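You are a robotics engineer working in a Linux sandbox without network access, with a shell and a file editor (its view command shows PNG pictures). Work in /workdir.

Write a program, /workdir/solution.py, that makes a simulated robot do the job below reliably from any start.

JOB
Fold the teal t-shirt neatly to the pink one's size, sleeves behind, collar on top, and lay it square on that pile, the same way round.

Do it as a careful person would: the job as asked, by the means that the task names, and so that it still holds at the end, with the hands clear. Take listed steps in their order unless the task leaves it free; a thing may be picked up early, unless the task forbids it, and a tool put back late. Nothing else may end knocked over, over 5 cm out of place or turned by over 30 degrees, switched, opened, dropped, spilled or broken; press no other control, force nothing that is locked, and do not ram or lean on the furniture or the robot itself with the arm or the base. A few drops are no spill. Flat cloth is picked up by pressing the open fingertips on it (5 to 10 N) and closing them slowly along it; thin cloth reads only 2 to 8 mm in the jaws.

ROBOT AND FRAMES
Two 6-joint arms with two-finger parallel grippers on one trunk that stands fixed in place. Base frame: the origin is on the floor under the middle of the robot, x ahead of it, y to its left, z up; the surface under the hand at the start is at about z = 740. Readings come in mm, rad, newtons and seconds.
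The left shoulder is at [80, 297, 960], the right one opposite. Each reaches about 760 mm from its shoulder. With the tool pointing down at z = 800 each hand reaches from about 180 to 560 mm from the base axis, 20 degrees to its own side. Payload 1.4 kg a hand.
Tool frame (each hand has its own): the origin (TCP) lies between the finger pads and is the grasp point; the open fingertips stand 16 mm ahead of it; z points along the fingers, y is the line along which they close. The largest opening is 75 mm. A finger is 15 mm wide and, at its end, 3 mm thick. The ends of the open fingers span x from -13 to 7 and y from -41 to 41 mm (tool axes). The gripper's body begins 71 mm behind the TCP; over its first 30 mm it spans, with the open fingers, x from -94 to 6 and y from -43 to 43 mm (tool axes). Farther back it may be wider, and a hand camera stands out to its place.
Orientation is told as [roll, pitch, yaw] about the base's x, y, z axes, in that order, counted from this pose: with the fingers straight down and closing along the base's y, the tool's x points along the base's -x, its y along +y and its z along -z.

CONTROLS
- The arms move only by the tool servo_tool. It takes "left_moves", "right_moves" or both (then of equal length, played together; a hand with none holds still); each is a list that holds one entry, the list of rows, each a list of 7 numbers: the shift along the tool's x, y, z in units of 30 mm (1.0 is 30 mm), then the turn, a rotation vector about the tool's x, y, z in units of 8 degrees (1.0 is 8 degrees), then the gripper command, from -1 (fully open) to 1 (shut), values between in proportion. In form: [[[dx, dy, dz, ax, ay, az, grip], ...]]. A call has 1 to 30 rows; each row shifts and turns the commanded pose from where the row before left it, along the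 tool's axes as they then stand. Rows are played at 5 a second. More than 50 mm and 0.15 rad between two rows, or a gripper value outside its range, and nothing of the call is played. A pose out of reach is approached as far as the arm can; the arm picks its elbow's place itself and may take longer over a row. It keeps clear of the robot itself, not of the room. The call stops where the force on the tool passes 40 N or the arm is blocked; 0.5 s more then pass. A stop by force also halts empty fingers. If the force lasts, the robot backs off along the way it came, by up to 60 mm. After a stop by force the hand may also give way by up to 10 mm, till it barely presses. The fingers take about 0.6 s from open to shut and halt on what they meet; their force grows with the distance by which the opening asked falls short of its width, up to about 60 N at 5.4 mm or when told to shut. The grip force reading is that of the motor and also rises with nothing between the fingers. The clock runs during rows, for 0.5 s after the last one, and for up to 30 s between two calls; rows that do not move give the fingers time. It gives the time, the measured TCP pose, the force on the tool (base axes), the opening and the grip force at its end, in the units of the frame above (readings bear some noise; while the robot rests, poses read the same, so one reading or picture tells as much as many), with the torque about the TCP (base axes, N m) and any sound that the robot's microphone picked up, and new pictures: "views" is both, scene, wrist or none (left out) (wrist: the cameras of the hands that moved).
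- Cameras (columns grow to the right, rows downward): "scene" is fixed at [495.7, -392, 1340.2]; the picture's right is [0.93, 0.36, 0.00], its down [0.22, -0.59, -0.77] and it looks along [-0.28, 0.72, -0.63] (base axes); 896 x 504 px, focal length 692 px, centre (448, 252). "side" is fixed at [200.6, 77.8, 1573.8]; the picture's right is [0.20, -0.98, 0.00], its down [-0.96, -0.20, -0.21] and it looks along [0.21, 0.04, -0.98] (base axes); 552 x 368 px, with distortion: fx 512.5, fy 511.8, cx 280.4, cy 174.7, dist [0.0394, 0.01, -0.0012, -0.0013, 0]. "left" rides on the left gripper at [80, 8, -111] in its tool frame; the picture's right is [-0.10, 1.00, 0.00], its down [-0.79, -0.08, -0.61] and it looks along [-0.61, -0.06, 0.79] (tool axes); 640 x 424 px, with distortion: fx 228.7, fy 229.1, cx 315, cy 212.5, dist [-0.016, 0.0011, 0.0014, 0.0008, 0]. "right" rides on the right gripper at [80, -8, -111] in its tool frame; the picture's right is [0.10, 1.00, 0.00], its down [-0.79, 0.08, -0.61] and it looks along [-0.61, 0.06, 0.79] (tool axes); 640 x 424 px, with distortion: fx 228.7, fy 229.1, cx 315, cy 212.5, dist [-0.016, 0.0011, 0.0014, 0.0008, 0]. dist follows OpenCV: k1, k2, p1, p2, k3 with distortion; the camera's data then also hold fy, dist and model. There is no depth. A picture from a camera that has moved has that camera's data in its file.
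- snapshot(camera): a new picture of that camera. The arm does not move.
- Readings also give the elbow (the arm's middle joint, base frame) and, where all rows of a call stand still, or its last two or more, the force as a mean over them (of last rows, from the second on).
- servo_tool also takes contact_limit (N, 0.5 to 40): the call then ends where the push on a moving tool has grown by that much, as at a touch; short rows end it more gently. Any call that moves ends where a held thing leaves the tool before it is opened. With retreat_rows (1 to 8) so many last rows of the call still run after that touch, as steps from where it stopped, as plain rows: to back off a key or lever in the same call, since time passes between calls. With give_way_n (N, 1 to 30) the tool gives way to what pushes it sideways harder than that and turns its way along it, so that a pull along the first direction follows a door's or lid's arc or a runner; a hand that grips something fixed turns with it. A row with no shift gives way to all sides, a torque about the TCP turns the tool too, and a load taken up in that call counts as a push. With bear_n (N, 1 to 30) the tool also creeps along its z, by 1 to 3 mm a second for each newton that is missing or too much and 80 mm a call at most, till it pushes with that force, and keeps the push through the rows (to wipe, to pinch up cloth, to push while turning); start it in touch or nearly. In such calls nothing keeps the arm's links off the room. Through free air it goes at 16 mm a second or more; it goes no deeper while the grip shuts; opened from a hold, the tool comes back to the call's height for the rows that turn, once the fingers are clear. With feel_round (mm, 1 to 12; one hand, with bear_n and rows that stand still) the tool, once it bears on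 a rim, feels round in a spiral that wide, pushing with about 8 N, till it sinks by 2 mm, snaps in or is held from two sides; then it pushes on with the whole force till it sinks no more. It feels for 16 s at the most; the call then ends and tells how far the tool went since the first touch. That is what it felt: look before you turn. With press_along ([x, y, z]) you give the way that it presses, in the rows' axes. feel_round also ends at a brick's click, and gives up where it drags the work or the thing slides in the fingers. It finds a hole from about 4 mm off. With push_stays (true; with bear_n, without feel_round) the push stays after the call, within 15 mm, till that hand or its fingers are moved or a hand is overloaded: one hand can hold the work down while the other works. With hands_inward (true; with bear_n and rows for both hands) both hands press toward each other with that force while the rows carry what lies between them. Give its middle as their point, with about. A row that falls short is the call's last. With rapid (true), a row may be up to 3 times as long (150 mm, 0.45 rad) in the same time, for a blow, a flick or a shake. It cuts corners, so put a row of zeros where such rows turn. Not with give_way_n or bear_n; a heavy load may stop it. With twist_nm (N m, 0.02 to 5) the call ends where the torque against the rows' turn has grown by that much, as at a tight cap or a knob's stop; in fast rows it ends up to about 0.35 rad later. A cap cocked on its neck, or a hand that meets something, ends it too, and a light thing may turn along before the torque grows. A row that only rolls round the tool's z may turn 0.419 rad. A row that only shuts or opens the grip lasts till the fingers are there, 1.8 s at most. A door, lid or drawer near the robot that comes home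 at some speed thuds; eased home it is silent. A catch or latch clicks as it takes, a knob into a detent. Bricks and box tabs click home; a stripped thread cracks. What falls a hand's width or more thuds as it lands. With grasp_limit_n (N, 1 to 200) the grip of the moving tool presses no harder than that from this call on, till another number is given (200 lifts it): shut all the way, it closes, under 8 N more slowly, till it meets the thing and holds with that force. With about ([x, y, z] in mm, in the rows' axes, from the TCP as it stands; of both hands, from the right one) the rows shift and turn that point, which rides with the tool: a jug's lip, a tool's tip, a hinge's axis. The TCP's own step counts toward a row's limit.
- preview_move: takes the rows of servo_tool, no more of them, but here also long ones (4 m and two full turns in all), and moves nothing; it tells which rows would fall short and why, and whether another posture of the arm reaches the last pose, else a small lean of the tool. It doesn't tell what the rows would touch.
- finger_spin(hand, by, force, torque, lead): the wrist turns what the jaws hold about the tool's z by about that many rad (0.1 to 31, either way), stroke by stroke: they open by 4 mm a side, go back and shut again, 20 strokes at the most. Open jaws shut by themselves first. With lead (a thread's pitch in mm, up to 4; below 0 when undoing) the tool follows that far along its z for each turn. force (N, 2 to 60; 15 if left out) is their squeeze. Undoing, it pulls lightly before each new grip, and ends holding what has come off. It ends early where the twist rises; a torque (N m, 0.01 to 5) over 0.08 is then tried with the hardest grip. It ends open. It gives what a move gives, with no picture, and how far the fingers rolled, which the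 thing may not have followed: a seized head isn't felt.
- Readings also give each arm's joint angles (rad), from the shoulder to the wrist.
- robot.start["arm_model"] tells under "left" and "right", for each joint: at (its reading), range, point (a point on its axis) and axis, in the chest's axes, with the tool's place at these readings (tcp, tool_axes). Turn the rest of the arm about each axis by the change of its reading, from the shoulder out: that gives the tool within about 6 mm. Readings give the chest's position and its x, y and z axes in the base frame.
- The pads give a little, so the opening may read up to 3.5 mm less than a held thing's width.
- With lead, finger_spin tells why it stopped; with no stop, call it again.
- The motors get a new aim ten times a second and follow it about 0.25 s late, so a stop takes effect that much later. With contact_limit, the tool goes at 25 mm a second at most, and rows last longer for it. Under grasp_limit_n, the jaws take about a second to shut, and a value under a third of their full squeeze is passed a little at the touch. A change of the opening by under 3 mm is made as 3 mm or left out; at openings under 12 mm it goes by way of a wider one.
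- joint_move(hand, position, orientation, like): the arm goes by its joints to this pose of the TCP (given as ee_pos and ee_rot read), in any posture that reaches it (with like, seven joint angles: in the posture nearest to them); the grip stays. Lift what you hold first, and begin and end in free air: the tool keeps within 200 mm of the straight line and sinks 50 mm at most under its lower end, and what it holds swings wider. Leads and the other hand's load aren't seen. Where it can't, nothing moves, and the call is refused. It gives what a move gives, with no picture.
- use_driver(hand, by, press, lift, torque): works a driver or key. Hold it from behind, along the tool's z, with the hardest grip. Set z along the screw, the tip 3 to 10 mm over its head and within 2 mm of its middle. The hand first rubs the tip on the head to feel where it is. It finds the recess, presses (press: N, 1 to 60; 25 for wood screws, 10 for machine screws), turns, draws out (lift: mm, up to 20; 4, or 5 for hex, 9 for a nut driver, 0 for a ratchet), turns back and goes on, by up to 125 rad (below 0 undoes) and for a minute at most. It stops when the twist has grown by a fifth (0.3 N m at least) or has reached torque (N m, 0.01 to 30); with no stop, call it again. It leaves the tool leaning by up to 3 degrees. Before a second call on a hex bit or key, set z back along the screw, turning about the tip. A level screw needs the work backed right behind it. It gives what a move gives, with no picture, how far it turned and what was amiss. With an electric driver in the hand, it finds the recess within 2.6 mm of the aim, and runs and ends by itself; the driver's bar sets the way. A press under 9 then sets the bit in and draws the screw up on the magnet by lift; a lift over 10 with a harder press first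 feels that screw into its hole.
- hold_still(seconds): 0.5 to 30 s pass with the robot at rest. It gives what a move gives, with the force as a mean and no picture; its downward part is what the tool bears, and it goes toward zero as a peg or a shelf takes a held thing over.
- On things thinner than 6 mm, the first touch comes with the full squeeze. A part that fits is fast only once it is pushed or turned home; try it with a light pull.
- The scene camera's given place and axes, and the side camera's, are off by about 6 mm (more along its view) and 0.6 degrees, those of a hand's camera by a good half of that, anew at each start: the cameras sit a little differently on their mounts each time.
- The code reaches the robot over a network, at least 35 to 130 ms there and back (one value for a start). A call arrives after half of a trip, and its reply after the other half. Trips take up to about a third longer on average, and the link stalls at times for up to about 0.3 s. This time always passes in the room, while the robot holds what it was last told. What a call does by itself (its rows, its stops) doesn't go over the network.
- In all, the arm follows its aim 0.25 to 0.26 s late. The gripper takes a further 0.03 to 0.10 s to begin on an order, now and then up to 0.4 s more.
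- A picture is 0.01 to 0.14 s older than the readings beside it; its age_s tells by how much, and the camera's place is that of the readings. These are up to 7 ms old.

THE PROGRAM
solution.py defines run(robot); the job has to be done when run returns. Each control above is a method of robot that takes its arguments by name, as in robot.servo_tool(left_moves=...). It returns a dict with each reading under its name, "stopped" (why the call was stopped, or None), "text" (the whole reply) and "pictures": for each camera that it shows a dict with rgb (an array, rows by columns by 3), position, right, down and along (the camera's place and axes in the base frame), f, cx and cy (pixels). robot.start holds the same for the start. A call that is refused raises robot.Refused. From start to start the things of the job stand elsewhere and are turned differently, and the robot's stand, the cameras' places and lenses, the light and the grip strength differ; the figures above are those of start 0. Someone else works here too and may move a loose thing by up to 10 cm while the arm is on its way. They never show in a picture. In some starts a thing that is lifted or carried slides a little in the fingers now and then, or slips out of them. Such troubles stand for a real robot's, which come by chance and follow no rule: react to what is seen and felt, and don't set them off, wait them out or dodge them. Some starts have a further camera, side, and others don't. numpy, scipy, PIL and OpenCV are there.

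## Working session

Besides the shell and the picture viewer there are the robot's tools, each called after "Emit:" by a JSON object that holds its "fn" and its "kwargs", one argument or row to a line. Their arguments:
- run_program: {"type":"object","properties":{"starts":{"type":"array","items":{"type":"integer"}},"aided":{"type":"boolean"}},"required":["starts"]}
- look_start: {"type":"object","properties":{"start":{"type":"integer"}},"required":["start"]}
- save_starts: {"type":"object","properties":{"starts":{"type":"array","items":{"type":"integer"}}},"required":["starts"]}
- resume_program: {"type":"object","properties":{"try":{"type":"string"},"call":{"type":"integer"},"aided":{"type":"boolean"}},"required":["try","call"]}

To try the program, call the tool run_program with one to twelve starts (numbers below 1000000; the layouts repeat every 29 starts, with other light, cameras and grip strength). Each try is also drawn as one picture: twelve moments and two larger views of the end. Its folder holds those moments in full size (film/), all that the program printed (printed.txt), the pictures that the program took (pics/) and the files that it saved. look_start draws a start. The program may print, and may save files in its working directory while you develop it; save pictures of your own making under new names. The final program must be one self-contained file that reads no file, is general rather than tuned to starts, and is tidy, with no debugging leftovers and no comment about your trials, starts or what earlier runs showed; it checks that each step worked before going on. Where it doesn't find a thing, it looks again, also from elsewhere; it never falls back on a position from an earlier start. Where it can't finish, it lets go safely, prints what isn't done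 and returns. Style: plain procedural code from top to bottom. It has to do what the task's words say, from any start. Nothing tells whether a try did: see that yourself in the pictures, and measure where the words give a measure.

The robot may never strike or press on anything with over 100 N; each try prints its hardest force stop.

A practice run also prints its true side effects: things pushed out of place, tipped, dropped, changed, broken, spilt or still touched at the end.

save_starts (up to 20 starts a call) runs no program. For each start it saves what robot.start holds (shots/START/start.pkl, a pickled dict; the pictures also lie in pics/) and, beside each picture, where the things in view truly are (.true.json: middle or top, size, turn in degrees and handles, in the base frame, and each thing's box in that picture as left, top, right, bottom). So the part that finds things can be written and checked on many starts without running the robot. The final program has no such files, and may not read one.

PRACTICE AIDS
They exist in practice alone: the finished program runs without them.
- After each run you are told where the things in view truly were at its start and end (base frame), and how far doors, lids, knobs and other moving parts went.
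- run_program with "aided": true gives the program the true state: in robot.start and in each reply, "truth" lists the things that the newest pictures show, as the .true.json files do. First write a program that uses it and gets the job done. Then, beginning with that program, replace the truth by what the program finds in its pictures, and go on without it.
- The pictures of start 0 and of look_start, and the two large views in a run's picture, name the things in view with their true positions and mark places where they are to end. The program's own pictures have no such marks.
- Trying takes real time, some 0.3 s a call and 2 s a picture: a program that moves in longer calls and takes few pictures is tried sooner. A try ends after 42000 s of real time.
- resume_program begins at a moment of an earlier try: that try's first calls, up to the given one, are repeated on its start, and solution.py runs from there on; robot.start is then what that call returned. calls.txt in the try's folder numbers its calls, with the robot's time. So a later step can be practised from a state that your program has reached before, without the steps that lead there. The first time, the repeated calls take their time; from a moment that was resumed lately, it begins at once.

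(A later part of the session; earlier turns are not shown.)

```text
truly, at the end (base frame, mm): teal t-shirt middle [511.0, -300.0, 790.0], its own corners (two of the hem, then the upper outer ends) [[614.0, -196.0, 794.0], [574.0, -387.0, 779.0], [576.0, -399.0, 741.0], [559.0, -274.0, 786.0]], the middle of its top edge [631.0, -263.0, 766.0], 33% lying open; white card box right side middle [262.0, -573.0, 741.0], turned to 0.0 degrees (shut 90.0, open 0.0); white card box right front ear middle [263.0, -482.0, 741.0], turned to 0.0 degrees (shut 90.0, open 0.0); white card box middle [363.0, -573.0, 741.0], turned -180.0 degrees; white card box right back ear middle [263.0, -663.0, 741.0], turned to 0.0 degrees (shut 90.0, open 0.0); white card box front wall middle [363.0, -483.0, 741.0], turned to -0.0 degrees (shut 90.0, open 0.0); white card box wall top middle [363.0, -460.0, 741.0], turned to 0.0 degrees (shut 90.0, open 0.0); white card box inner wall middle [363.0, -438.0, 741.0], turned to 0.0 degrees (shut 90.0, open 0.0); white card box back wall middle [363.0, -664.0, 741.0], turned to -0.0 degrees (shut 90.0, open 0.0); white card box right lid wing middle [272.0, -752.0, 741.0], turned to 0.0 degrees (shut 90.0, open 0.0); white card box left side middle [464.0, -573.0, 741.0], turned to 0.0 degrees (shut 90.0, open 0.0); white card box left front ear middle [463.0, -482.0, 741.0], turned to 0.0 degrees (shut 90.0, open 0.0); white card box lid middle [363.0, -750.0, 741.0], turned to 0.0 degrees (shut 90.0, open 0.0); white card box left back ear middle [463.0, -663.0, 741.0], turned to 0.0 degrees (shut 90.0, open 0.0); blue tin middle [533.0, -560.0, 748.0], turned -90.0 degrees; brown heat tape middle [533.0, -470.0, 748.0], turned -90.0 degrees
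truly, parts that move: white card box inner wall turns from 90 (shut) to 0 (open) degrees: 0 at the start, 0 to 0 on the way, 0 at the end; white card box wall top turns from 90 (shut) to 0 (open) degrees: 0 at the start, 0 to 0 on the way, 0 at the end; white card box right front ear turns from 90 (shut) to 0 (open) degrees: 0 at the start, 0 to 0 on the way, 0 at the end; white card box front wall turns from 90 (shut) to 0 (open) degrees: -0 at the start, -0 to -0 on the way, -0 at the end; white card box left front ear turns from 90 (shut) to 0 (open) degrees: 0 at the start, 0 to 0 on the way, 0 at the end; white card box left side turns from 90 (shut) to 0 (open) degrees: 0 at the start, 0 to 0 on the way, 0 at the end; white card box right side turns from 90 (shut) to 0 (open) degrees: 0 at the start, 0 to 0 on the way, 0 at the end; white card box left back ear turns from 90 (shut) to 0 (open) degrees: 0 at the start, 0 to 0 on the way, 0 at the end
beyond the far, left, near and right edge: [24. 19. -8. 19.]

start 19: the program ran to its end; ended at 109 s after 68 calls; force stops 0; side effects: none; picture: runs/011_start19/film.png
truly, at the start (base frame, mm): teal t-shirt middle [447.0, 95.0, 742.0], its own corners (two of the hem, then the upper outer ends) [[187.0, 277.0, 742.0], [187.0, -87.0, 743.0], [574.0, -180.0, 743.0], [574.0, 369.0, 743.0]], the middle of its top edge [671.0, 95.0, 742.0], 100% lying open; folded pink t-shirt middle [335.0, -276.0, 771.0], turned -100.0 degrees; folded grey t-shirt middle [333.0, -279.0, 750.0], turned -102.0 degrees
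truly, at the end (base frame, mm): teal t-shirt middle [336.0, -269.0, 794.0], its own corners (two of the hem, then the upper outer ends) [[397.0, -218.0, 783.0], [372.0, -321.0, 784.0], [398.0, -280.0, 810.0], [445.0, -155.0, 741.0]], the middle of its top edge [454.0, -308.0, 781.0], 31% lying open; white card box right front ear middle [212.0, -532.0, 741.0], turned to 0.0 degrees (shut 90.0, open 0.0); white card box front wall middle [313.0, -533.0, 741.0], turned to -0.0 degrees (shut 90.0, open 0.0); white card box right side middle [212.0, -623.0, 741.0], turned to 0.0 degrees (shut 90.0, open 0.0); white card box wall top middle [313.0, -510.0, 741.0], turned to 0.0 degrees (shut 90.0, open 0.0); white card box inner wall middle [313.0, -488.0, 741.0], turned to 0.0 degrees (shut 90.0, open 0.0); white card box middle [313.0, -623.0, 741.0], turned 180.0 degrees; white card box right back ear middle [212.0, -713.0, 741.0], turned to 0.0 degrees (shut 90.0, open 0.0); white card box left front ear middle [413.0, -532.0, 741.0], turned to 0.0 degrees (shut 90.0, open 0.0); white card box back wall middle [313.0, -714.0, 741.0], turned to -0.0 degrees (shut 90.0, open 0.0); white card box left side middle [413.0, -623.0, 741.0], turned to 0.0 degrees (shut 90.0, open 0.0); brown heat tape middle [483.0, -520.0, 748.0], turned -90.0 degrees; white card box left back ear middle [413.0, -713.0, 741.0], turned to 0.0 degrees (shut 90.0, open 0.0); blue tin middle [483.0, -610.0, 748.0], turned -90.0 degrees; folded pink t-shirt middle [335.0, -276.0, 771.0], turned -100.0 degrees; white card box right lid wing middle [222.0, -802.0, 741.0], turned to 0.0 degrees (shut 90.0, open 0.0)
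truly, parts that move: white card box inner wall turns from 90 (shut) to 0 (open) degrees: 0 at the start, 0 to 0 on the way, 0 at the end; white card box wall top turns from 90 (shut) to 0 (open) degrees: 0 at the start, 0 to 0 on the way, 0 at the end; white card box front wall turns from 90 (shut) to 0 (open) degrees: -0 at the start, -0 to -0 on the way, -0 at the end; white card box left front ear turns from 90 (shut) to 0 (open) degrees: 0 at the start, 0 to 0 on the way, 0 at the end; white card box left side turns from 90 (shut) to 0 (open) degrees: 0 at the start, 0 to 0 on the way, 0 at the end; white card box right front ear turns from 90 (shut) to 0 (open) degrees: 0 at the start, 0 to 0 on the way, 0 at the end; white card box right side turns from 90 (shut) to 0 (open) degrees: 0 at the start, 0 to 0 on the way, 0 at the end; white card box right back ear turns from 90 (shut) to 0 (open) degrees: 0 at the start, 0 to 0 on the way, 0 at the end
beyond the far, left, near and right edge: [16. 70.  4.  4.]

start 21: the program ran to its end; ended at 99 s after 67 calls; force stops 0; side effects: none; picture: runs/011_start21/film.png
truly, at the start (base frame, mm): teal t-shirt middle [447.0, 95.0, 742.0], its own corners (two of the hem, then the upper outer ends) [[187.0, 277.0, 742.0], [187.0, -87.0, 743.0], [574.0, -180.0, 743.0], [574.0, 369.0, 743.0]], the middle of its top edge [671.0, 95.0, 742.0], 100% lying open; folded pink t-shirt middle [396.0, -340.0, 771.0], turned -78.0 degrees; folded grey t-shirt middle [396.0, -330.0, 750.0], turned -80.0 degrees
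truly, at the end (base frame, mm): teal t-shirt middle [401.0, -333.0, 796.0], its own corners (two of the hem, then the upper outer ends) [[510.0, -270.0, 790.0], [482.0, -374.0, 786.0], [443.0, -323.0, 800.0], [485.0, -289.0, 796.0]], the middle of its top edge [513.0, -301.0, 775.0], 29% lying open; white card box right front ear middle [212.0, -532.0, 741.0], turned to 0.0 degrees (shut 90.0, open 0.0); white card box front wall middle [313.0, -533.0, 741.0], turned to -0.0 degrees (shut 90.0, open 0.0); white card box wall top middle [313.0, -510.0, 741.0], turned to 0.0 degrees (shut 90.0, open 0.0); white card box inner wall middle [313.0, -488.0, 741.0], turned to 0.0 degrees (shut 90.0, open 0.0); white card box right side middle [212.0, -623.0, 741.0], turned to 0.0 degrees (shut 90.0, open 0.0); white card box middle [313.0, -623.0, 741.0], turned 180.0 degrees; white card box left front ear middle [413.0, -532.0, 741.0], turned to 0.0 degrees (shut 90.0, open 0.0); white card box right back ear middle [212.0, -713.0, 741.0], turned to 0.0 degrees (shut 90.0, open 0.0); white card box back wall middle [313.0, -714.0, 741.0], turned to -0.0 degrees (shut 90.0, open 0.0); white card box left side middle [413.0, -623.0, 741.0], turned to 0.0 degrees (shut 90.0, open 0.0); folded pink t-shirt middle [396.0, -340.0, 771.0], turned -78.0 degrees; brown heat tape middle [483.0, -520.0, 748.0], turned -90.0 degrees; folded grey t-shirt middle [396.0, -330.0, 750.0], turned -80.0 degrees; blue tin middle [483.0, -610.0, 748.0], turned -90.0 degrees; white card box left back ear middle [413.0, -713.0, 741.0], turned to 0.0 degrees (shut 90.0, open 0.0)
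truly, parts that move: white card box inner wall turns from 90 (shut) to 0 (open) degrees: 0 at the start, 0 to 0 on the way, 0 at the end; white card box wall top turns from 90 (shut) to 0 (open) degrees: 0 at the start, 0 to 0 on the way, 0 at the end; white card box left front ear turns from 90 (shut) to 0 (open) degrees: 0 at the start, 0 to 0 on the way, 0 at the end; white card box front wall turns from 90 (shut) to 0 (open) degrees: -0 at the start, -0 to -0 on the way, -0 at the end; white card box right front ear turns from 90 (shut) to 0 (open) degrees: 0 at the start, 0 to 0 on the way, 0 at the end; white card box left side turns from 90 (shut) to 0 (open) degrees: 0 at the start, 0 to 0 on the way, 0 at the end; white card box right side turns from 90 (shut) to 0 (open) degrees: 0 at the start, 0 to 0 on the way, 0 at the end; white card box back wall turns from 90 (shut) to 0 (open) degrees: -0 at the start, -0 to -0 on the way, -0 at the end
beyond the far, left, near and right edge: [21. 34. -6. -0.]

start 5: the program ran to its end; ended at 108 s after 67 calls; force stops 0; side effects: none; picture: runs/011_start5/film.png
truly, at the start (base frame, mm): teal t-shirt middle [447.0, 95.0, 742.0], its own corners (two of the hem, then the upper outer ends) [[187.0, 277.0, 742.0], [187.0, -87.0, 743.0], [574.0, -180.0, 743.0], [574.0, 369.0, 743.0]], the middle of its top edge [671.0, 95.0, 742.0], 100% lying open; folded pink t-shirt middle [339.0, -323.0, 771.0], turned -100.0 degrees; folded grey t-shirt middle [337.0, -326.0, 750.0], turned -103.0 degrees
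truly, at the end (base frame, mm): teal t-shirt middle [329.0, -350.0, 792.0], its own corners (two of the hem, then the upper outer ends) [[438.0, -323.0, 787.0], [377.0, -442.0, 785.0], [396.0, -378.0, 787.0], [398.0, -331.0, 788.0]], the middle of its top edge [457.0, -379.0, 777.0], 32% lying open; white card box right front ear middle [212.0, -532.0, 741.0], turned to 0.0 degrees (shut 90.0, open 0.0); white card box right side middle [212.0, -623.0, 741.0], turned to 0.0 degrees (shut 90.0, open 0.0); white card box front wall middle [313.0, -533.0, 741.0], turned to -0.0 degrees (shut 90.0, open 0.0); white card box wall top middle [313.0, -510.0, 741.0], turned to 0.0 degrees (shut 90.0, open 0.0); white card box inner wall middle [313.0, -488.0, 741.0], turned to 0.0 degrees (shut 90.0, open 0.0); white card box middle [313.0, -623.0, 741.0], turned 180.0 degrees; white card box right back ear middle [212.0, -713.0, 741.0], turned to 0.0 degrees (shut 90.0, open 0.0); white card box left front ear middle [413.0, -532.0, 741.0], turned to 0.0 degrees (shut 90.0, open 0.0); white card box back wall middle [313.0, -714.0, 741.0], turned to -0.0 degrees (shut 90.0, open 0.0); white card box left side middle [413.0, -623.0, 741.0], turned to 0.0 degrees (shut 90.0, open 0.0); folded pink t-shirt middle [339.0, -323.0, 771.0], turned -100.0 degrees; folded grey t-shirt middle [337.0, -326.0, 750.0], turned -103.0 degrees; brown heat tape middle [483.0, -520.0, 748.0], turned -90.0 degrees; white card box left back ear middle [413.0, -713.0, 741.0], turned to 0.0 degrees (shut 90.0, open 0.0); blue tin middle [483.0, -610.0, 748.0], turned -90.0 degrees
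truly, parts that move: white card box inner wall turns from 90 (shut) to 0 (open) degrees: 0 at the start, 0 to 0 on the way, 0 at the end; white card box wall top turns from 90 (shut) to 0 (open) degrees: 0 at the start, 0 to 0 on the way, 0 at the end; white card box front wall turns from 90 (shut) to 0 (open) degrees: -0 at the start, -0 to -0 on the way, -0 at the end; white card box left front ear turns from 90 (shut) to 0 (open) degrees: 0 at the start, 0 to 0 on the way, 0 at the end; white card box left side turns from 90 (shut) to 0 (open) degrees: 0 at the start, 0 to 0 on the way, 0 at the end; white card box right front ear turns from 90 (shut) to 0 (open) degrees: 0 at the start, 0 to 0 on the way, 0 at the end; white card box left back ear turns from 90 (shut) to 0 (open) degrees: 0 at the start, 0 to 0 on the way, 0 at the end; white card box right side turns from 90 (shut) to 0 (open) degrees: 0 at the start, 0 to 0 on the way, 0 at the end
beyond the far, left, near and right edge: [12.  0.  8. 26.]

start 8: the program ran to its end; ended at 108 s after 67 calls; force stops 0; side effects: none; picture: runs/011_start8/film.png
truly, at the start (base frame, mm): teal t-shirt middle [506.0, 202.0, 742.0], its own corners (two of the hem, then the upper outer ends) [[248.0, 386.0, 742.0], [245.0, 22.0, 743.0], [630.0, -74.0, 743.0], [635.0, 475.0, 743.0]], the middle of its top edge [730.0, 200.0, 742.0], 100% lying open; folded pink t-shirt middle [404.0, -269.0, 771.0], turned -92.0 degrees; folded grey t-shirt middle [401.0, -268.0, 750.0], turned -94.0 degrees
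truly, at the end (base frame, mm): teal t-shirt middle [412.0, -284.0, 796.0], its own corners (two of the hem, then the upper outer ends) [[502.0, -266.0, 793.0], [489.0, -367.0, 783.0], [515.0, -333.0, 782.0], [458.0, -280.0, 801.0]], the middle of its top edge [531.0, -284.0, 791.0], 29% lying open; white card box right side middle [262.0, -573.0, 741.0], turned to 0.0 degrees (shut 90.0, open 0.0); white card box right front ear middle [262.0, -482.0, 741.0], turned to 0.0 degrees (shut 90.0, open 0.0); white card box right back ear middle [262.0, -663.0, 741.0], turned to 0.0 degrees (shut 90.0, open 0.0); white card box middle [363.0, -573.0, 741.0], turned 180.0 degrees; white card box front wall middle [363.0, -483.0, 741.0], turned to -0.0 degrees (shut 90.0, open 0.0); white card box wall top middle [363.0, -460.0, 741.0], turned to 0.0 degrees (shut 90.0, open 0.0); white card box inner wall middle [363.0, -438.0, 741.0], turned to 0.0 degrees (shut 90.0, open 0.0); white card box back wall middle [363.0, -664.0, 741.0], turned to -0.0 degrees (shut 90.0, open 0.0); white card box right lid wing middle [272.0, -752.0, 741.0], turned to 0.0 degrees (shut 90.0, open 0.0); white card box left side middle [463.0, -573.0, 741.0], turned to 0.0 degrees (shut 90.0, open 0.0); white card box left front ear middle [463.0, -482.0, 741.0], turned to 0.0 degrees (shut 90.0, open 0.0); white card box lid middle [363.0, -750.0, 741.0], turned to 0.0 degrees (shut 90.0, open 0.0); white card box left back ear middle [463.0, -663.0, 741.0], turned to 0.0 degrees (shut 90.0, open 0.0); folded pink t-shirt middle [404.0, -269.0, 771.0], turned -92.0 degrees; blue tin middle [533.0, -560.0, 748.0], turned -90.0 degrees
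truly, parts that move: white card box inner wall turns from 90 (shut) to 0 (open) degrees: 0 at the start, 0 to 0 on the way, 0 at the end; white card box wall top turns from 90 (shut) to 0 (open) degrees: 0 at the start, 0 to 0 on the way, 0 at the end; white card box right front ear turns from 90 (shut) to 0 (open) degrees: 0 at the start, 0 to 0 on the way, 0 at the end; white card box front wall turns from 90 (shut) to 0 (open) degrees: -0 at the start, -0 to -0 on the way, -0 at the end; white card box left front ear turns from 90 (shut) to 0 (open) degrees: 0 at the start, 0 to 0 on the way, 0 at the end; white card box left side turns from 90 (shut) to 0 (open) degrees: 0 at the start, 0 to 0 on the way, 0 at the end; white card box right side turns from 90 (shut) to 0 (open) degrees: 0 at the start, 0 to 0 on the way, 0 at the end; white card box right back ear turns from 90 (shut) to 0 (open) degrees: 0 at the start, 0 to 0 on the way, 0 at the end
beyond the far, left, near and right edge: [ 22.  -5. -18.  20.]

start 3: the program ran to its end; ended at 111 s after 69 calls; force stops 0; side effects: none; picture: runs/011_start3/film.png
truly, at the start (base frame, mm): teal t-shirt middle [451.0, 185.0, 742.0], its own corners (two of the hem, then the upper outer ends) [[183.0, 354.0, 742.0], [201.0, -10.0, 743.0], [592.0, -82.0, 742.0], [564.0, 466.0, 743.0]], the middle of its top edge [675.0, 197.0, 742.0], 100% lying open; folded pink t-shirt middle [388.0, -301.0, 771.0], turned -100.0 degrees; folded grey t-shirt middle [386.0, -303.0, 750.0], turned -102.0 degrees; white card box inner wall middle [313.0, -438.0, 741.0], turned to 0.0 degrees (shut 90.0, open 0.0)
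truly, at the end (base frame, mm): teal t-shirt middle [414.0, -304.0, 794.0], its own corners (two of the hem, then the upper outer ends) [[489.0, -274.0, 790.0], [471.0, -396.0, 783.0], [510.0, -367.0, 757.0], [498.0, -261.0, 787.0]], the middle of its top edge [513.0, -329.0, 759.0], 30% lying open; white card box right front ear middle [212.0, -482.0, 741.0], turned to 0.0 degrees (shut 90.0, open 0.0); white card box right side middle [212.0, -573.0, 741.0], turned to 0.0 degrees (shut 90.0, open 0.0); white card box front wall middle [313.0, -483.0, 741.0], turned to -0.0 degrees (shut 90.0, open 0.0); white card box middle [313.0, -573.0, 741.0], turned 180.0 degrees; white card box wall top middle [313.0, -460.0, 741.0], turned to 0.0 degrees (shut 90.0, open 0.0); white card box inner wall middle [313.0, -438.0, 741.0], turned to 0.0 degrees (shut 90.0, open 0.0); white card box right back ear middle [212.0, -663.0, 741.0], turned to 0.0 degrees (shut 90.0, open 0.0); white card box back wall middle [313.0, -664.0, 741.0], turned to -0.0 degrees (shut 90.0, open 0.0); white card box left front ear middle [413.0, -482.0, 741.0], turned to 0.0 degrees (shut 90.0, open 0.0); white card box left side middle [413.0, -573.0, 741.0], turned to 0.0 degrees (shut 90.0, open 0.0); white card box left back ear middle [413.0, -663.0, 741.0], turned to 0.0 degrees (shut 90.0, open 0.0); white card box right lid wing middle [222.0, -752.0, 741.0], turned to 0.0 degrees (shut 90.0, open 0.0); white card box lid middle [313.0, -750.0, 741.0], turned to 0.0 degrees (shut 90.0, open 0.0); blue tin middle [483.0, -560.0, 748.0], turned -90.0 degrees; folded pink t-shirt middle [388.0, -301.0, 771.0], turned -100.0 degrees
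truly, parts that move: white card box inner wall turns from 90 (shut) to 0 (open) degrees: 0 at the start, 0 to 0 on the way, 0 at the end; white card box wall top turns from 90 (shut) to 0 (open) degrees: 0 at the start, 0 to 0 on the way, 0 at the end; white card box right front ear turns from 90 (shut) to 0 (open) degrees: 0 at the start, 0 to 0 on the way, 0 at the end; white card box front wall turns from 90 (shut) to 0 (open) degrees: -0 at the start, -0 to -0 on the way, -0 at the end; white card box left front ear turns from 90 (shut) to 0 (open) degrees: 0 at the start, 0 to 0 on the way, 0 at the end; white card box left side turns from 90 (shut) to 0 (open) degrees: 0 at the start, 0 to 0 on the way, 0 at the end; white card box left back ear turns from 90 (shut) to 0 (open) degrees: 0 at the start, 0 to 0 on the way, 0 at the end; white card box right side turns from 90 (shut) to 0 (open) degrees: 0 at the start, 0 to 0 on the way, 0 at the end
beyond the far, left, near and right edge: [ 48.  29. -25.  13.]

start 28: the program ran to its end; ended at 101 s after 67 calls; force stops 0; side effects: none; picture: runs/011_start28/film.png
truly, at the start (base frame, mm): teal t-shirt middle [492.0, 179.0, 742.0], its own corners (two of the hem, then the upper outer ends) [[234.0, 363.0, 742.0], [231.0, -1.0, 743.0], [616.0, -97.0, 743.0], [621.0, 452.0, 743.0]], the middle of its top edge [716.0, 177.0, 742.0], 100% lying open; folded pink t-shirt middle [460.0, -272.0, 771.0], turned -91.0 degrees; folded grey t-shirt middle [457.0, -270.0, 750.0], turned -93.0 degrees
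truly, at the end (base frame, mm): teal t-shirt middle [469.0, -280.0, 794.0], its own corners (two of the hem, then the upper outer ends) [[565.0, -280.0, 786.0], [510.0, -368.0, 795.0], [587.0, -353.0, 760.0], [536.0, -257.0, 806.0]], the middle of its top edge [595.0, -255.0, 779.0], 32% lying open; white card box right side middle [262.0, -573.0, 741.0], turned to 0.0 degrees (shut 90.0, open 0.0); white card box right front ear middle [262.0, -482.0, 741.0], turned to 0.0 degrees (shut 90.0, open 0.0); white card box middle [363.0, -573.0, 741.0], turned 180.0 degrees; white card box front wall middle [363.0, -483.0, 741.0], turned to -0.0 degrees (shut 90.0, open 0.0); white card box right back ear middle [262.0, -663.0, 741.0], turned to 0.0 degrees (shut 90.0, open 0.0); white card box wall top middle [363.0, -460.0, 741.0], turned to 0.0 degrees (shut 90.0, open 0.0); white card box inner wall middle [363.0, -438.0, 741.0], turned to 0.0 degrees (shut 90.0, open 0.0); white card box back wall middle [363.0, -664.0, 741.0], turned to -0.0 degrees (shut 90.0, open 0.0); white card box right lid wing middle [272.0, -752.0, 741.0], turned to 0.0 degrees (shut 90.0, open 0.0); white card box left side middle [463.0, -573.0, 741.0], turned to 0.0 degrees (shut 90.0, open 0.0); white card box left front ear middle [463.0, -482.0, 741.0], turned to 0.0 degrees (shut 90.0, open 0.0); white card box lid middle [363.0, -750.0, 741.0], turned to 0.0 degrees (shut 90.0, open 0.0); white card box left back ear middle [463.0, -663.0, 741.0], turned to 0.0 degrees (shut 90.0, open 0.0); blue tin middle [533.0, -560.0, 748.0], turned -90.0 degrees; brown heat tape middle [533.0, -470.0, 748.0], turned -90.0 degrees
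truly, parts that move: white card box inner wall turns from 90 (shut) to 0 (open) degrees: 0 at the start, 0 to 0 on the way, 0 at the end; white card box wall top turns from 90 (shut) to 0 (open) degrees: 0 at the start, 0 to 0 on the way, 0 at the end; white card box right front ear turns from 90 (shut) to 0 (open) degrees: 0 at the start, 0 to 0 on the way, 0 at the end; white card box front wall turns from 90 (shut) to 0 (open) degrees: -0 at the start, -0 to -0 on the way, -0 at the end; white card box left front ear turns from 90 (shut) to 0 (open) degrees: 0 at the start, 0 to 0 on the way, 0 at the end; white card box left side turns from 90 (shut) to 0 (open) degrees: 0 at the start, 0 to 0 on the way, 0 at the end; white card box right side turns from 90 (shut) to 0 (open) degrees: 0 at the start, 0 to 0 on the way, 0 at the end; white card box back wall turns from 90 (shut) to 0 (open) degrees: -0 at the start, -0 to -0 on the way, -0 at the end
beyond the far, left, near and right edge: [16. 31. -6. 23.]

start 26: the program ran to its end; ended at 105 s after 67 calls; force stops 0; side effects: none; picture: runs/011_start26/film.png
truly, at the start (base frame, mm): teal t-shirt middle [447.0, 95.0, 742.0], its own corners (two of the hem, then the upper outer ends) [[187.0, 277.0, 742.0], [187.0, -87.0, 743.0], [574.0, -180.0, 743.0], [574.0, 369.0, 743.0]], the middle of its top edge [671.0, 95.0, 742.0], 100% lying open; folded pink t-shirt middle [360.0, -336.0, 771.0], turned -76.0 degrees; folded grey t-shirt middle [359.0, -327.0, 750.0], turned -79.0 degrees
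truly, at the end (base frame, mm): teal t-shirt middle [370.0, -346.0, 793.0], its own corners (two of the hem, then the upper outer ends) [[456.0, -290.0, 788.0], [464.0, -356.0, 786.0], [484.0, -359.0, 783.0], [440.0, -283.0, 795.0]], the middle of its top edge [489.0, -335.0, 775.0], 32% lying open; white card box right front ear middle [212.0, -532.0, 741.0], turned to 0.0 degrees (shut 90.0, open 0.0); white card box front wall middle [313.0, -533.0, 741.0], turned to -0.0 degrees (shut 90.0, open 0.0); white card box right side middle [212.0, -623.0, 741.0], turned to 0.0 degrees (shut 90.0, open 0.0); white card box wall top middle [313.0, -510.0, 741.0], turned to 0.0 degrees (shut 90.0, open 0.0); white card box inner wall middle [313.0, -488.0, 741.0], turned to 0.0 degrees (shut 90.0, open 0.0); white card box middle [313.0, -623.0, 741.0], turned 180.0 degrees; white card box right back ear middle [212.0, -713.0, 741.0], turned to 0.0 degrees (shut 90.0, open 0.0); white card box left front ear middle [413.0, -532.0, 741.0], turned to 0.0 degrees (shut 90.0, open 0.0); white card box back wall middle [313.0, -714.0, 741.0], turned to -0.0 degrees (shut 90.0, open 0.0); white card box left side middle [413.0, -623.0, 741.0], turned to 0.0 degrees (shut 90.0, open 0.0); folded pink t-shirt middle [360.0, -336.0, 771.0], turned -76.0 degrees; folded grey t-shirt middle [359.0, -327.0, 750.0], turned -79.0 degrees; brown heat tape middle [483.0, -520.0, 748.0], turned -90.0 degrees; white card box left back ear middle [413.0, -713.0, 741.0], turned to 0.0 degrees (shut 90.0, open 0.0); blue tin middle [483.0, -610.0, 748.0], turned -90.0 degrees
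truly, parts that move: white card box inner wall turns from 90 (shut) to 0 (open) degrees: 0 at the start, 0 to 0 on the way, 0 at the end; white card box wall top turns from 90 (shut) to 0 (open) degrees: 0 at the start, 0 to 0 on the way, 0 at the end; white card box left front ear turns from 90 (shut) to 0 (open) degrees: 0 at the start, 0 to 0 on the way, 0 at the end; white card box front wall turns from 90 (shut) to 0 (open) degrees: -0 at the start, -0 to -0 on the way, -0 at the end; white card box right front ear turns from 90 (shut) to 0 (open) degrees: 0 at the start, 0 to 0 on the way, 0 at the end; white card box left side turns from 90 (shut) to 0 (open) degrees: 0 at the start, 0 to 0 on the way, 0 at the end; white card box right side turns from 90 (shut) to 0 (open) degrees: 0 at the start, 0 to 0 on the way, 0 at the end; white card box back wall turns from 90 (shut) to 0 (open) degrees: -0 at the start, -0 to -0 on the way, -0 at the end
beyond the far, left, near and right edge: [15. 25. -9. 31.]

start 15: the program ran to its end; ended at 114 s after 69 calls; force stops 0; side effects: none; picture: runs/011_start15/film.png
truly, at the start (base frame, mm): teal t-shirt middle [434.0, 184.0, 742.0], its own corners (two of the hem, then the upper outer ends) [[174.0, 366.0, 742.0], [175.0, 1.0, 743.0], [561.0, -90.0, 743.0], [561.0, 458.0, 743.0]], the middle of its top edge [658.0, 184.0, 742.0], 100% lying open; folded pink t-shirt middle [359.0, -287.0, 771.0], turned -97.0 degrees; folded grey t-shirt middle [356.0, -289.0, 750.0], turned -99.0 degrees
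truly, at the end (base frame, mm): teal t-shirt middle [368.0, -302.0, 790.0], its own corners (two of the hem, then the upper outer ends) [[451.0, -222.0, 783.0], [444.0, -361.0, 783.0], [468.0, -382.0, 764.0], [460.0, -183.0, 755.0]], the middle of its top edge [477.0, -349.0, 778.0], 33% lying open; white card box right side middle [212.0, -573.0, 741.0], turned to 0.0 degrees (shut 90.0, open 0.0); white card box right front ear middle [212.0, -482.0, 741.0], turned to 0.0 degrees (shut 90.0, open 0.0); white card box middle [313.0, -573.0, 741.0], turned 180.0 degrees; white card box front wall middle [313.0, -483.0, 741.0], turned to -0.0 degrees (shut 90.0, open 0.0); white card box right back ear middle [212.0, -663.0, 741.0], turned to 0.0 degrees (shut 90.0, open 0.0); white card box wall top middle [313.0, -460.0, 741.0], turned to 0.0 degrees (shut 90.0, open 0.0); white card box inner wall middle [313.0, -438.0, 741.0], turned to 0.0 degrees (shut 90.0, open 0.0); white card box back wall middle [313.0, -664.0, 741.0], turned to -0.0 degrees (shut 90.0, open 0.0); white card box left side middle [413.0, -573.0, 741.0], turned to 0.0 degrees (shut 90.0, open 0.0); white card box left front ear middle [413.0, -482.0, 741.0], turned to 0.0 degrees (shut 90.0, open 0.0); white card box right lid wing middle [222.0, -752.0, 741.0], turned to 0.0 degrees (shut 90.0, open 0.0); white card box lid middle [313.0, -750.0, 741.0], turned to 0.0 degrees (shut 90.0, open 0.0); white card box left back ear middle [413.0, -663.0, 741.0], turned to 0.0 degrees (shut 90.0, open 0.0); blue tin middle [483.0, -560.0, 748.0], turned -90.0 degrees; brown heat tape middle [483.0, -470.0, 748.0], turned -90.0 degrees
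truly, parts that move: white card box inner wall turns from 90 (shut) to 0 (open) degrees: 0 at the start, 0 to 0 on the way, 0 at the end; white card box wall top turns from 90 (shut) to 0 (open) degrees: 0 at the start, 0 to 0 on the way, 0 at the end; white card box right front ear turns from 90 (shut) to 0 (open) degrees: 0 at the start, 0 to 0 on the way, 0 at the end; white card box front wall turns from 90 (shut) to 0 (open) degrees: -0 at the start, -0 to -0 on the way, -0 at the end; white card box left front ear turns from 90 (shut) to 0 (open) degrees: 0 at the start, 0 to 0 on the way, 0 at the end; white card box left side turns from 90 (shut) to 0 (open) degrees: 0 at the start, 0 to 0 on the way, 0 at the end; white card box left back ear turns from 90 (shut) to 0 (open) degrees: 0 at the start, 0 to 0 on the way, 0 at the end; white card box right side turns from 90 (shut) to 0 (open) degrees: 0 at the start, 0 to 0 on the way, 0 at the end
beyond the far, left, near and right edge: [17. 51. -2. 23.]
```

```bash
cd /workdir; cat dev/topp.py; ls runs/011_start16/pics | tail -30; cat runs/011_start16/log.txt
```

```text
import sys; sys.path.insert(0,'/workdir/dev')
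from vis import *
import re
def pile_view(path,z=795,R=200,s=1.0):
    st=int(re.search(r'start(\d+)',path).group(1))%29; pk=truth(st)['folded pink t-shirt']; c0=np.array(pk['centre'][:2]); a=np.radians(pk['yaw']+90)
    c=load(path); U,V=np.meshgrid(np.arange(R,-R,-s),np.arange(R,-R,-s),indexing='ij')
    X=c0[0]+U*np.cos(a)-V*np.sin(a); Y=c0[1]+U*np.sin(a)+V*np.cos(a)
    uv=project(c,np.stack([X,Y,np.full_like(X,z)],-1)).astype(np.float32)
    im=np.ascontiguousarray(cv2.remap(c['rgb'],uv[...,0],uv[...,1],cv2.INTER_LINEAR)[:,:,::-1])
    cv2.rectangle(im,(int((R-107)/s),int((R-122)/s)),(int((R+107)/s),int((R+122)/s)),(255,255,255),1)
    cv2.putText(im,path.split('runs/')[-1].replace('/pics',''),(4,14),0,0.5,(0,255,255),1); return im
if __name__=='__main__':
    ims=[pile_view(p) for p in sys.argv[3:]]; n=int(sys.argv[2]); ims+=[ims[0]*0]*(-len(ims)%n)
    cv2.imwrite(sys.argv[1],np.vstack([np.hstack(ims[i:i+n]) for i in range(0,len(ims),n)]))
063_scene.json
063_scene.png
064_side.json
064_side.png
065_left.json
065_left.png
065_right.json
065_right.png
065_scene.json
065_scene.png
066_side.json
066_side.png
067_left.json
067_left.png
067_right.json
067_right.png
067_scene.json
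067_scene.png
068_side.json
068_side.png
075_right.json
075_right.png
077_right.json
077_right.png
080_left.json
080_left.png
082_scene.json
082_scene.png
083_side.json
083_side.png
VAR {'GRIP': 54}
  1 calibrate/overview         t=1.5 l [ 304.6  150.4 1000.7] [ -1.  -1. -12.] F [-0.  1. -0.] w 21.6 0.0 
  1 calibrate/overview         t=1.5 r [281.5 -98.3 998.9] [ 4. -1.  8.] F [1. 1. 0.] w 21.6 0.0 
    search calibrate/search_shirt [218.  114.5  -4.6] lean [ 2.8  0.3 -0.1] met 1.00
    search calibrate/search_shirt [219.6 108.7   0.3] lean [ 2.7 -0.2  4.9] met 1.00
    match calibrate frame [232.  114.7   0.1] moved [13.2  3.1  2.3] lean [ 0.2 -0.3  3.5] met 0.83 822
    match calibrate frame [217.3 117.1   0.6] moved [-1.5  5.5  2.7] lean [-0.1  0.3  1.2] met 1.00 966
  = calibrate [221.6 109.3   0.3] {'left': {'shift': array([-0.9,  2. ]), 'height': np.float64(-0.14246191130296187), 'turn': array([ 1.7,  2.4, -4.9])}, 'right': {'shift': array([ 2.2, -0.7]), 'height': np.float64(4.923934530897017), 'turn': array([-1.8,  2. ,  0. ])}} 
  6 spot_pile/overview         t=4.4 r [ 279.1 -101.2 1000.2] [ 3. -2.  8.] F [4. 2. 2.] w 21.6 0.1 
  8 find_pile/beside_pile      t=5.7 r [ 279.  -104.4 1005.4] [ 2. -2.  4.] F [-3. -3. -3.] w 21.6 0.0 
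    measure find_pile/measure [ 321.4 -324.8    2.5] len 230 [202. 206. 206. 208. 210. 212. 214. 216. 216.]
 10 find_pile/beside_pile      t=7.0 r [ 273.7 -109.9 1004.4] [ 2. -0. -4.] F [0. 2. 0.] w 21.6 0.0 
    measure find_pile/measure [ 314.4 -324.9    2.1] len 240 [198. 202. 206. 208. 210. 212. 214. 214. 216.]
  = find_pile {'frame': array([ 314.4, -324.9,    2.1]), 'length': np.float64(239.5125084687934), 'width': np.float64(216.29822449907857)}  
 12 take_hem                   t=8.9 l [417.6 260.7 930. ] [ -1. -11.  -5.] F [-3.  0. -3.] w 21.6 0.1 
 12 take_hem                   t=8.9 r [257.8   4.1 843.6] [-3. 12.  5.] F [-4. -4.  1.] w 21.6 0.1 
    match take_hem frame [218.  110.9   0.9] moved [-3.5  1.6  0.6] lean [-0.5 -0.  -4.2] met 1.00 772
  grips {'right': array([254.7,   8.4,   5.3, -12. ])}
 15 take_hem/pinch             t=10.4 r [255.9  10.9 781. ] [-2. 11.  5.] F [ 2.  3. -2.] w 42.5 0.0 
    stirred [12, 0, 0]
 17 take_hem/pinch             t=11.7 r [254.    8.6 756.5] [-3. 12.  5.] F [-0.  1.  0.] w 42.5 0.1 
 18 take_hem/pinch/bear        t=13.8 r [252.5   9.3 744.6] [-3. 12.  5.] F [-1. -3.  6.] w 42.5 0.1 
 19 take_hem/pinch/bear        t=22.0 r [251.   11.4 744.3] [-2. 13.  5.] F [2. 1. 8.] w 3.2 21.2 
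 20 take_hem/pinch/set_fingers t=22.9 r [251.   11.4 744.3] [-2. 13.  5.] F [1. 1. 7.] w 3.2 20.8 
 21 take_hem/pinch/shift       t=24.3 r [251.7   8.8 771.3] [-3. 11.  5.] F [-0.  0. -3.] w 3.2 20.9 
 22 take_hem                   t=26.7 r [240.1 -96.9 911.9] [-3.  1. 30.] F [-0. -0. -1.] w 3.2 20.7 
 23 take_shoulder/find_shoulder t=28.2 l [483.5  97.7 959.9] [ -2. -13.  -5.] F [-6.  4. -3.] w 21.6 0.1 
    search take_shoulder/find_shoulder/se [145.6 -67.7  15.3] lean [ 0.  0. -0.] met 1.00
  = find_shoulder [139.7  19.8   5.3]  
  grips {'left': array([589.7, -44.7,   0.3,  37. ])}
 26 take_shoulder/pinch        t=31.5 l [586.7 -43.7 780.5] [ -0. -38.  -5.] F [ 7. -5. -0.] w 42.5 0.0 
    stirred [3, 0, 0]
 28 take_shoulder/pinch        t=32.7 l [589.5 -44.  757.9] [  0. -38.  -5.] F [-3.  3.  0.] w 42.5 0.2 
 29 take_shoulder/pinch/bear   t=35.4 l [592.9 -44.9 754. ] [ -1. -40.  -4.] F [ 0. -0.  4.] w 41.4 0.1 
 30 take_shoulder/pinch/bear   t=38.2 l [592.9 -42.9 754. ] [ -4. -45.  -1.] F [ 3. -2.  6.] w 4.0 23.5 
 31 take_shoulder/pinch/set_finger t=39.2 l [592.7 -43.1 753.7] [ -4. -45.  -1.] F [ 2. -1.  7.] w 4.0 23.3 
   TRUE [[119, 39, 727], [216, -114, 860], [533, -189, 741], [437, 295, 742]] [598.0, 52.0, 742.0] 925.0 wall 1111
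 32 take_shoulder/pinch/shift  t=40.6 l [570.7 -29.2 762.7] [  2. -34.  -6.] F [-8.  6.  1.] w 4.0 22.8 
 33 lay_strip                  t=46.5 l [ 512.   275.2 1139.2] [-21. -35.  62.] F [ 1.  0. -0.] w 3.6 22.0 
 33 lay_strip                  t=46.5 r [ 385.1 -118.3 1135.5] [-25. -20.  79.] F [4. 3. 5.] w 3.2 20.3 
   TRUE [[367, -148, 867], [415, -135, 1102], [521, 205, 979], [452, 228, 775]] [519.0, 296.0, 1046.0] 1154.0 wall 1369
 34 lay_strip                  t=52.8 l [501.7 279.  749.5] [  2. -24.  60.] F [-6.  2.  2.] w 3.6 22.0 
 34 lay_strip                  t=52.8 r [ 425.9 -129.   757.3] [-1.  3. 75.] F [-6. -3.  1.] w 3.2 20.3 
   TRUE [[309, -132, 742], [398, -153, 742], [363, 241, 746], [432, 214, 741]] [423.0, 323.0, 742.0] 770.0 wall 1559
 35 lay_strip/let_go/set_fingers t=58.6 l [501.9 278.5 749.4] [  2. -24.  60.] F [-1.  0.  1.] w 21.6 0.0 
 35 lay_strip/let_go/set_fingers t=58.6 r [ 427.1 -128.4  756.8] [-1.  3. 75.] F [-0.  0.  1.] w 22.3 0.1 
 36 lay_strip/let_go/shift     t=60.2 l [521.2 272.6 811.6] [  1. -25.  60.] F [ 0.  0. -1.] w 21.6 0.1 
 36 lay_strip/let_go/shift     t=60.2 r [ 447.5 -136.1  820.5] [ 0.  3. 75.] F [-2. -1. -2.] w 22.3 0.1 
 37 overview                   t=63.4 l [ 305.6  150.8 1000.1] [ -2.  -1. -17.] F [-1.  0. -2.] w 21.6 0.1 
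 37 overview                   t=63.4 r [ 282.8 -101.4 1002.4] [ 3. -3.  8.] F [3. 2. 1.] w 22.3 0.0 
 38 find_pile/beside_pile      t=64.3 r [ 268.5 -106.9 1005.5] [ 2. -2.  4.] F [3. 1. 1.] w 22.3 0.1 
    measure find_pile/measure [ 318.3 -324.7    2.2] len 235 [202. 204. 206. 208. 210. 212. 214. 216. 216.]
 40 find_pile/beside_pile      t=65.7 r [ 268.3 -109.5 1005.1] [ 2. -1. -4.] F [-1.  1. -0.] w 22.3 0.1 
    measure find_pile/measure [ 314.5 -324.6    1.7] len 239 [200. 204. 208. 208. 210. 212. 214. 214. 216.]
  = find_pile {'frame': array([ 314.5, -324.6,    1.7]), 'length': np.float64(238.9618525253647), 'width': np.float64(216.20142096686246)}  
 42 take_middle                t=67.2 l [ 305.6  149.4 1002.2] [ -3.  -1. -17.] F [ 0.  1. -0.] w 21.6 0.1 
 42 take_middle                t=67.2 r [ 325.9 -200.4  980.3] [-2.  2. -0.] F [-4. -2. -3.] w 22.3 0.1 
 43 take_middle/find_strip/overvie t=68.2 l [ 303.7  150.8 1000.2] [ -3.  -1. -17.] F [-4.  2. -2.] w 21.6 0.1 
    measure take_middle/find_strip/measure [379.6  90.5  79.2] len 495 [213. 212. 211. 210. 208. 206. 203. 200. 190.]
  = find_strip (array([378.8,  86.2,  79.2]), array([213.4, 212.2, 211.4, 209.8, 207.5, 205.5, 203.2, 199.6, 189.8]))  
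 45 take_middle                t=70.7 l [291.5 100.9 870.2] [ -0. -31. -26.] F [-0.  2.  2.] w 21.6 0.0 
 45 take_middle                t=70.7 r [467.8  71.  877. ] [ -1. -21.  21.] F [2. 2. 1.] w 22.3 0.1 
  grips {'left': array([325.8,  96.3, -20.8,  31. ]), 'right': array([431.9,  76.1,  21.2,  18. ])}
 47 take_middle/pinch          t=72.2 l [327.   95.6 782.7] [  0. -32. -26.] F [ 0. -0.  2.] w 41.8 0.0 
 47 take_middle/pinch          t=72.2 r [431.4  75.  776.2] [ -3. -17.  22.] F [-2. -2.  1.] w 42.5 0.0 
    stirred [0, 0, 0]
 49 take_middle/pinch          t=73.5 l [325.5  96.3 756.2] [  0. -32. -26.] F [ 0. -0.  2.] w 41.8 0.1 
 49 take_middle/pinch          t=73.5 r [431.   75.9 757.3] [ -3. -17.  22.] F [-0.  0. -0.] w 42.5 0.1 
 50 take_middle/pinch/bear     t=75.6 l [329.3  93.1 752.9] [ -1. -34. -26.] F [ 2. -2.  6.] w 41.8 0.0 
 50 take_middle/pinch/bear     t=75.6 r [430.1  75.3 747.7] [ -2. -18.  22.] F [1. 1. 6.] w 42.1 0.0 
 51 take_middle/pinch/bear     t=77.6 l [330.6  91.7 753.1] [ -1. -38. -25.] F [0. 0. 7.] w 13.7 2.4 
   !! left hand out of reach, approached as far as the arm can: row 7 (row 7: the arm would meet the robot's body; short by 0.0 mm and 0.0 rad)
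 52 take_middle/pinch/bear     t=81.5 r [432.1  76.7 747.1] [ -1. -21.  21.] F [1. 1. 8.] w 3.6 60.2 
 53 take_middle/pinch/set_fingers t=87.2 l [330.5  91.3 753.5] [ -1. -38. -25.] F [ 0. -1.  6.] w 5.0 11.8 
 53 take_middle/pinch/set_fingers t=87.2 r [432.   76.7 747.2] [ -1. -21.  21.] F [2. 2. 8.] w 3.6 60.0 
   TRUE [[313, -116, 742], [406, -137, 742], [359, 224, 747], [430, 203, 741]] [408.0, 310.0, 742.0] 770.0 wall 2328
 54 take_middle/pinch/shift    t=88.6 l [315.4 103.7 783.7] [  1. -27. -27.] F [ 1.  0. -3.] w 5.0 11.3 
 54 take_middle/pinch/shift    t=88.6 r [413.4  64.9 764.1] [ -4. -12.  22.] F [-1.  1. -1.] w 3.6 59.8 
 55 lay_on_pile                t=92.9 l [ 385.   -37.1 1049.8] [  3. -36. -85.] F [-4.  2. -4.] w 4.7 9.7 
 55 lay_on_pile                t=92.9 r [ 421.2 -131.7 1050.6] [ 14.  -7. -36.] F [-2.  1. -2.] w 3.2 60.0 
   TRUE [[372, -45, 805], [382, -152, 836], [409, -76, 869], [397, -82, 870]] [424.0, -72.0, 819.0] 1068.0 wall 2526
 57 lay_on_pile                t=96.1 l [ 446.6 -266.1 1049.7] [  52.  -57. -144.] F [-2.  0. -1.] w 4.7 9.6 
 57 lay_on_pile                t=96.1 r [ 453.1 -370.2 1047.7] [ 16.  -6. -56.] F [-6.  6. -5.] w 3.2 60.0 
   TRUE [[425, -331, 801], [417, -386, 836], [463, -331, 865], [449, -339, 862]] [472.0, -348.0, 812.0] 1068.0 wall 2617
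 59 lay_on_pile                t=100.5 l [ 211.1 -288.7  817.3] [   0.  -36. -103.] F [-3.  3.  2.] w 4.3 8.4 
 59 lay_on_pile                t=100.5 r [ 215.  -385.1  804.1] [ -1.  13. -58.] F [0. 4. 2.] w 3.2 60.1 
   TRUE [[413, -322, 797], [334, -394, 798], [389, -310, 806], [386, -318, 804]] [436.0, -313.0, 779.0] 825.0 wall 2722
 61 lay_on_pile/let_go/set_fingers t=106.4 l [ 210.  -281.3  811.9] [  -1.  -34. -103.] F [ 1. -3.  3.] w 21.6 0.3 
 61 lay_on_pile/let_go/set_fingers t=106.4 r [ 214.3 -396.2  801.7] [ -3.  10. -58.] F [-1.  1.  1.] w 22.3 0.1 
 62 lay_on_pile/let_go/shift   t=107.8 l [ 207.7 -265.6  863.1] [  -1.  -30. -103.] F [-2.  5. -1.] w 21.6 0.1 
 62 lay_on_pile/let_go/shift   t=107.8 r [ 216.8 -399.3  868.8] [ -2.  10. -56.] F [ 0. -0. -2.] w 22.3 0.0 
 63 check_result               t=111.1 l [302.6 151.  999. ] [ -2.  -1. -17.] F [ 2. -1.  1.] w 21.6 0.0 
 63 check_result               t=111.1 r [ 214.4 -398.   949.1] [-2.  3. -0.] F [ 0. -0. -1.] w 22.3 0.1 
 64 check_result/beside_pile   t=113.5 r [ 264.  -108.9 1007.2] [ 2. -1. -3.] F [3. 2. 2.] w 22.3 0.1 
 66                            t=116.6 r [ 324.5 -310.7 1040.2] [-11.  -1.  74.] F [3. 2. 3.] w 22.3 0.1 
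 68                            t=120.0 r [ 228.1 -538.8 1000.3] [-3.  0.  0.] F [-1.  2. -1.] w 22.3 0.1 
 68                            t=120.0 l [ 309.  -136.7  905.5] [  0. -18. -93.] F [-4.  8. -2.] w 21.6 0.0 
 70                            t=123.2 l [301.  301.8 997.5] [-2. -2. -5.] F [-2.  0. -2.] w 21.6 0.1 
   TRUE [[415, -321, 794], [335, -393, 798], [391, -309, 804], [388, -317, 803]] [436.0, -311.0, 775.0] 823.0 wall 2996
   TRUE [[415, -321, 794], [335, -393, 798], [391, -309, 804], [388, -317, 803]] [436.0, -311.0, 775.0] 823.0 wall 2997
```

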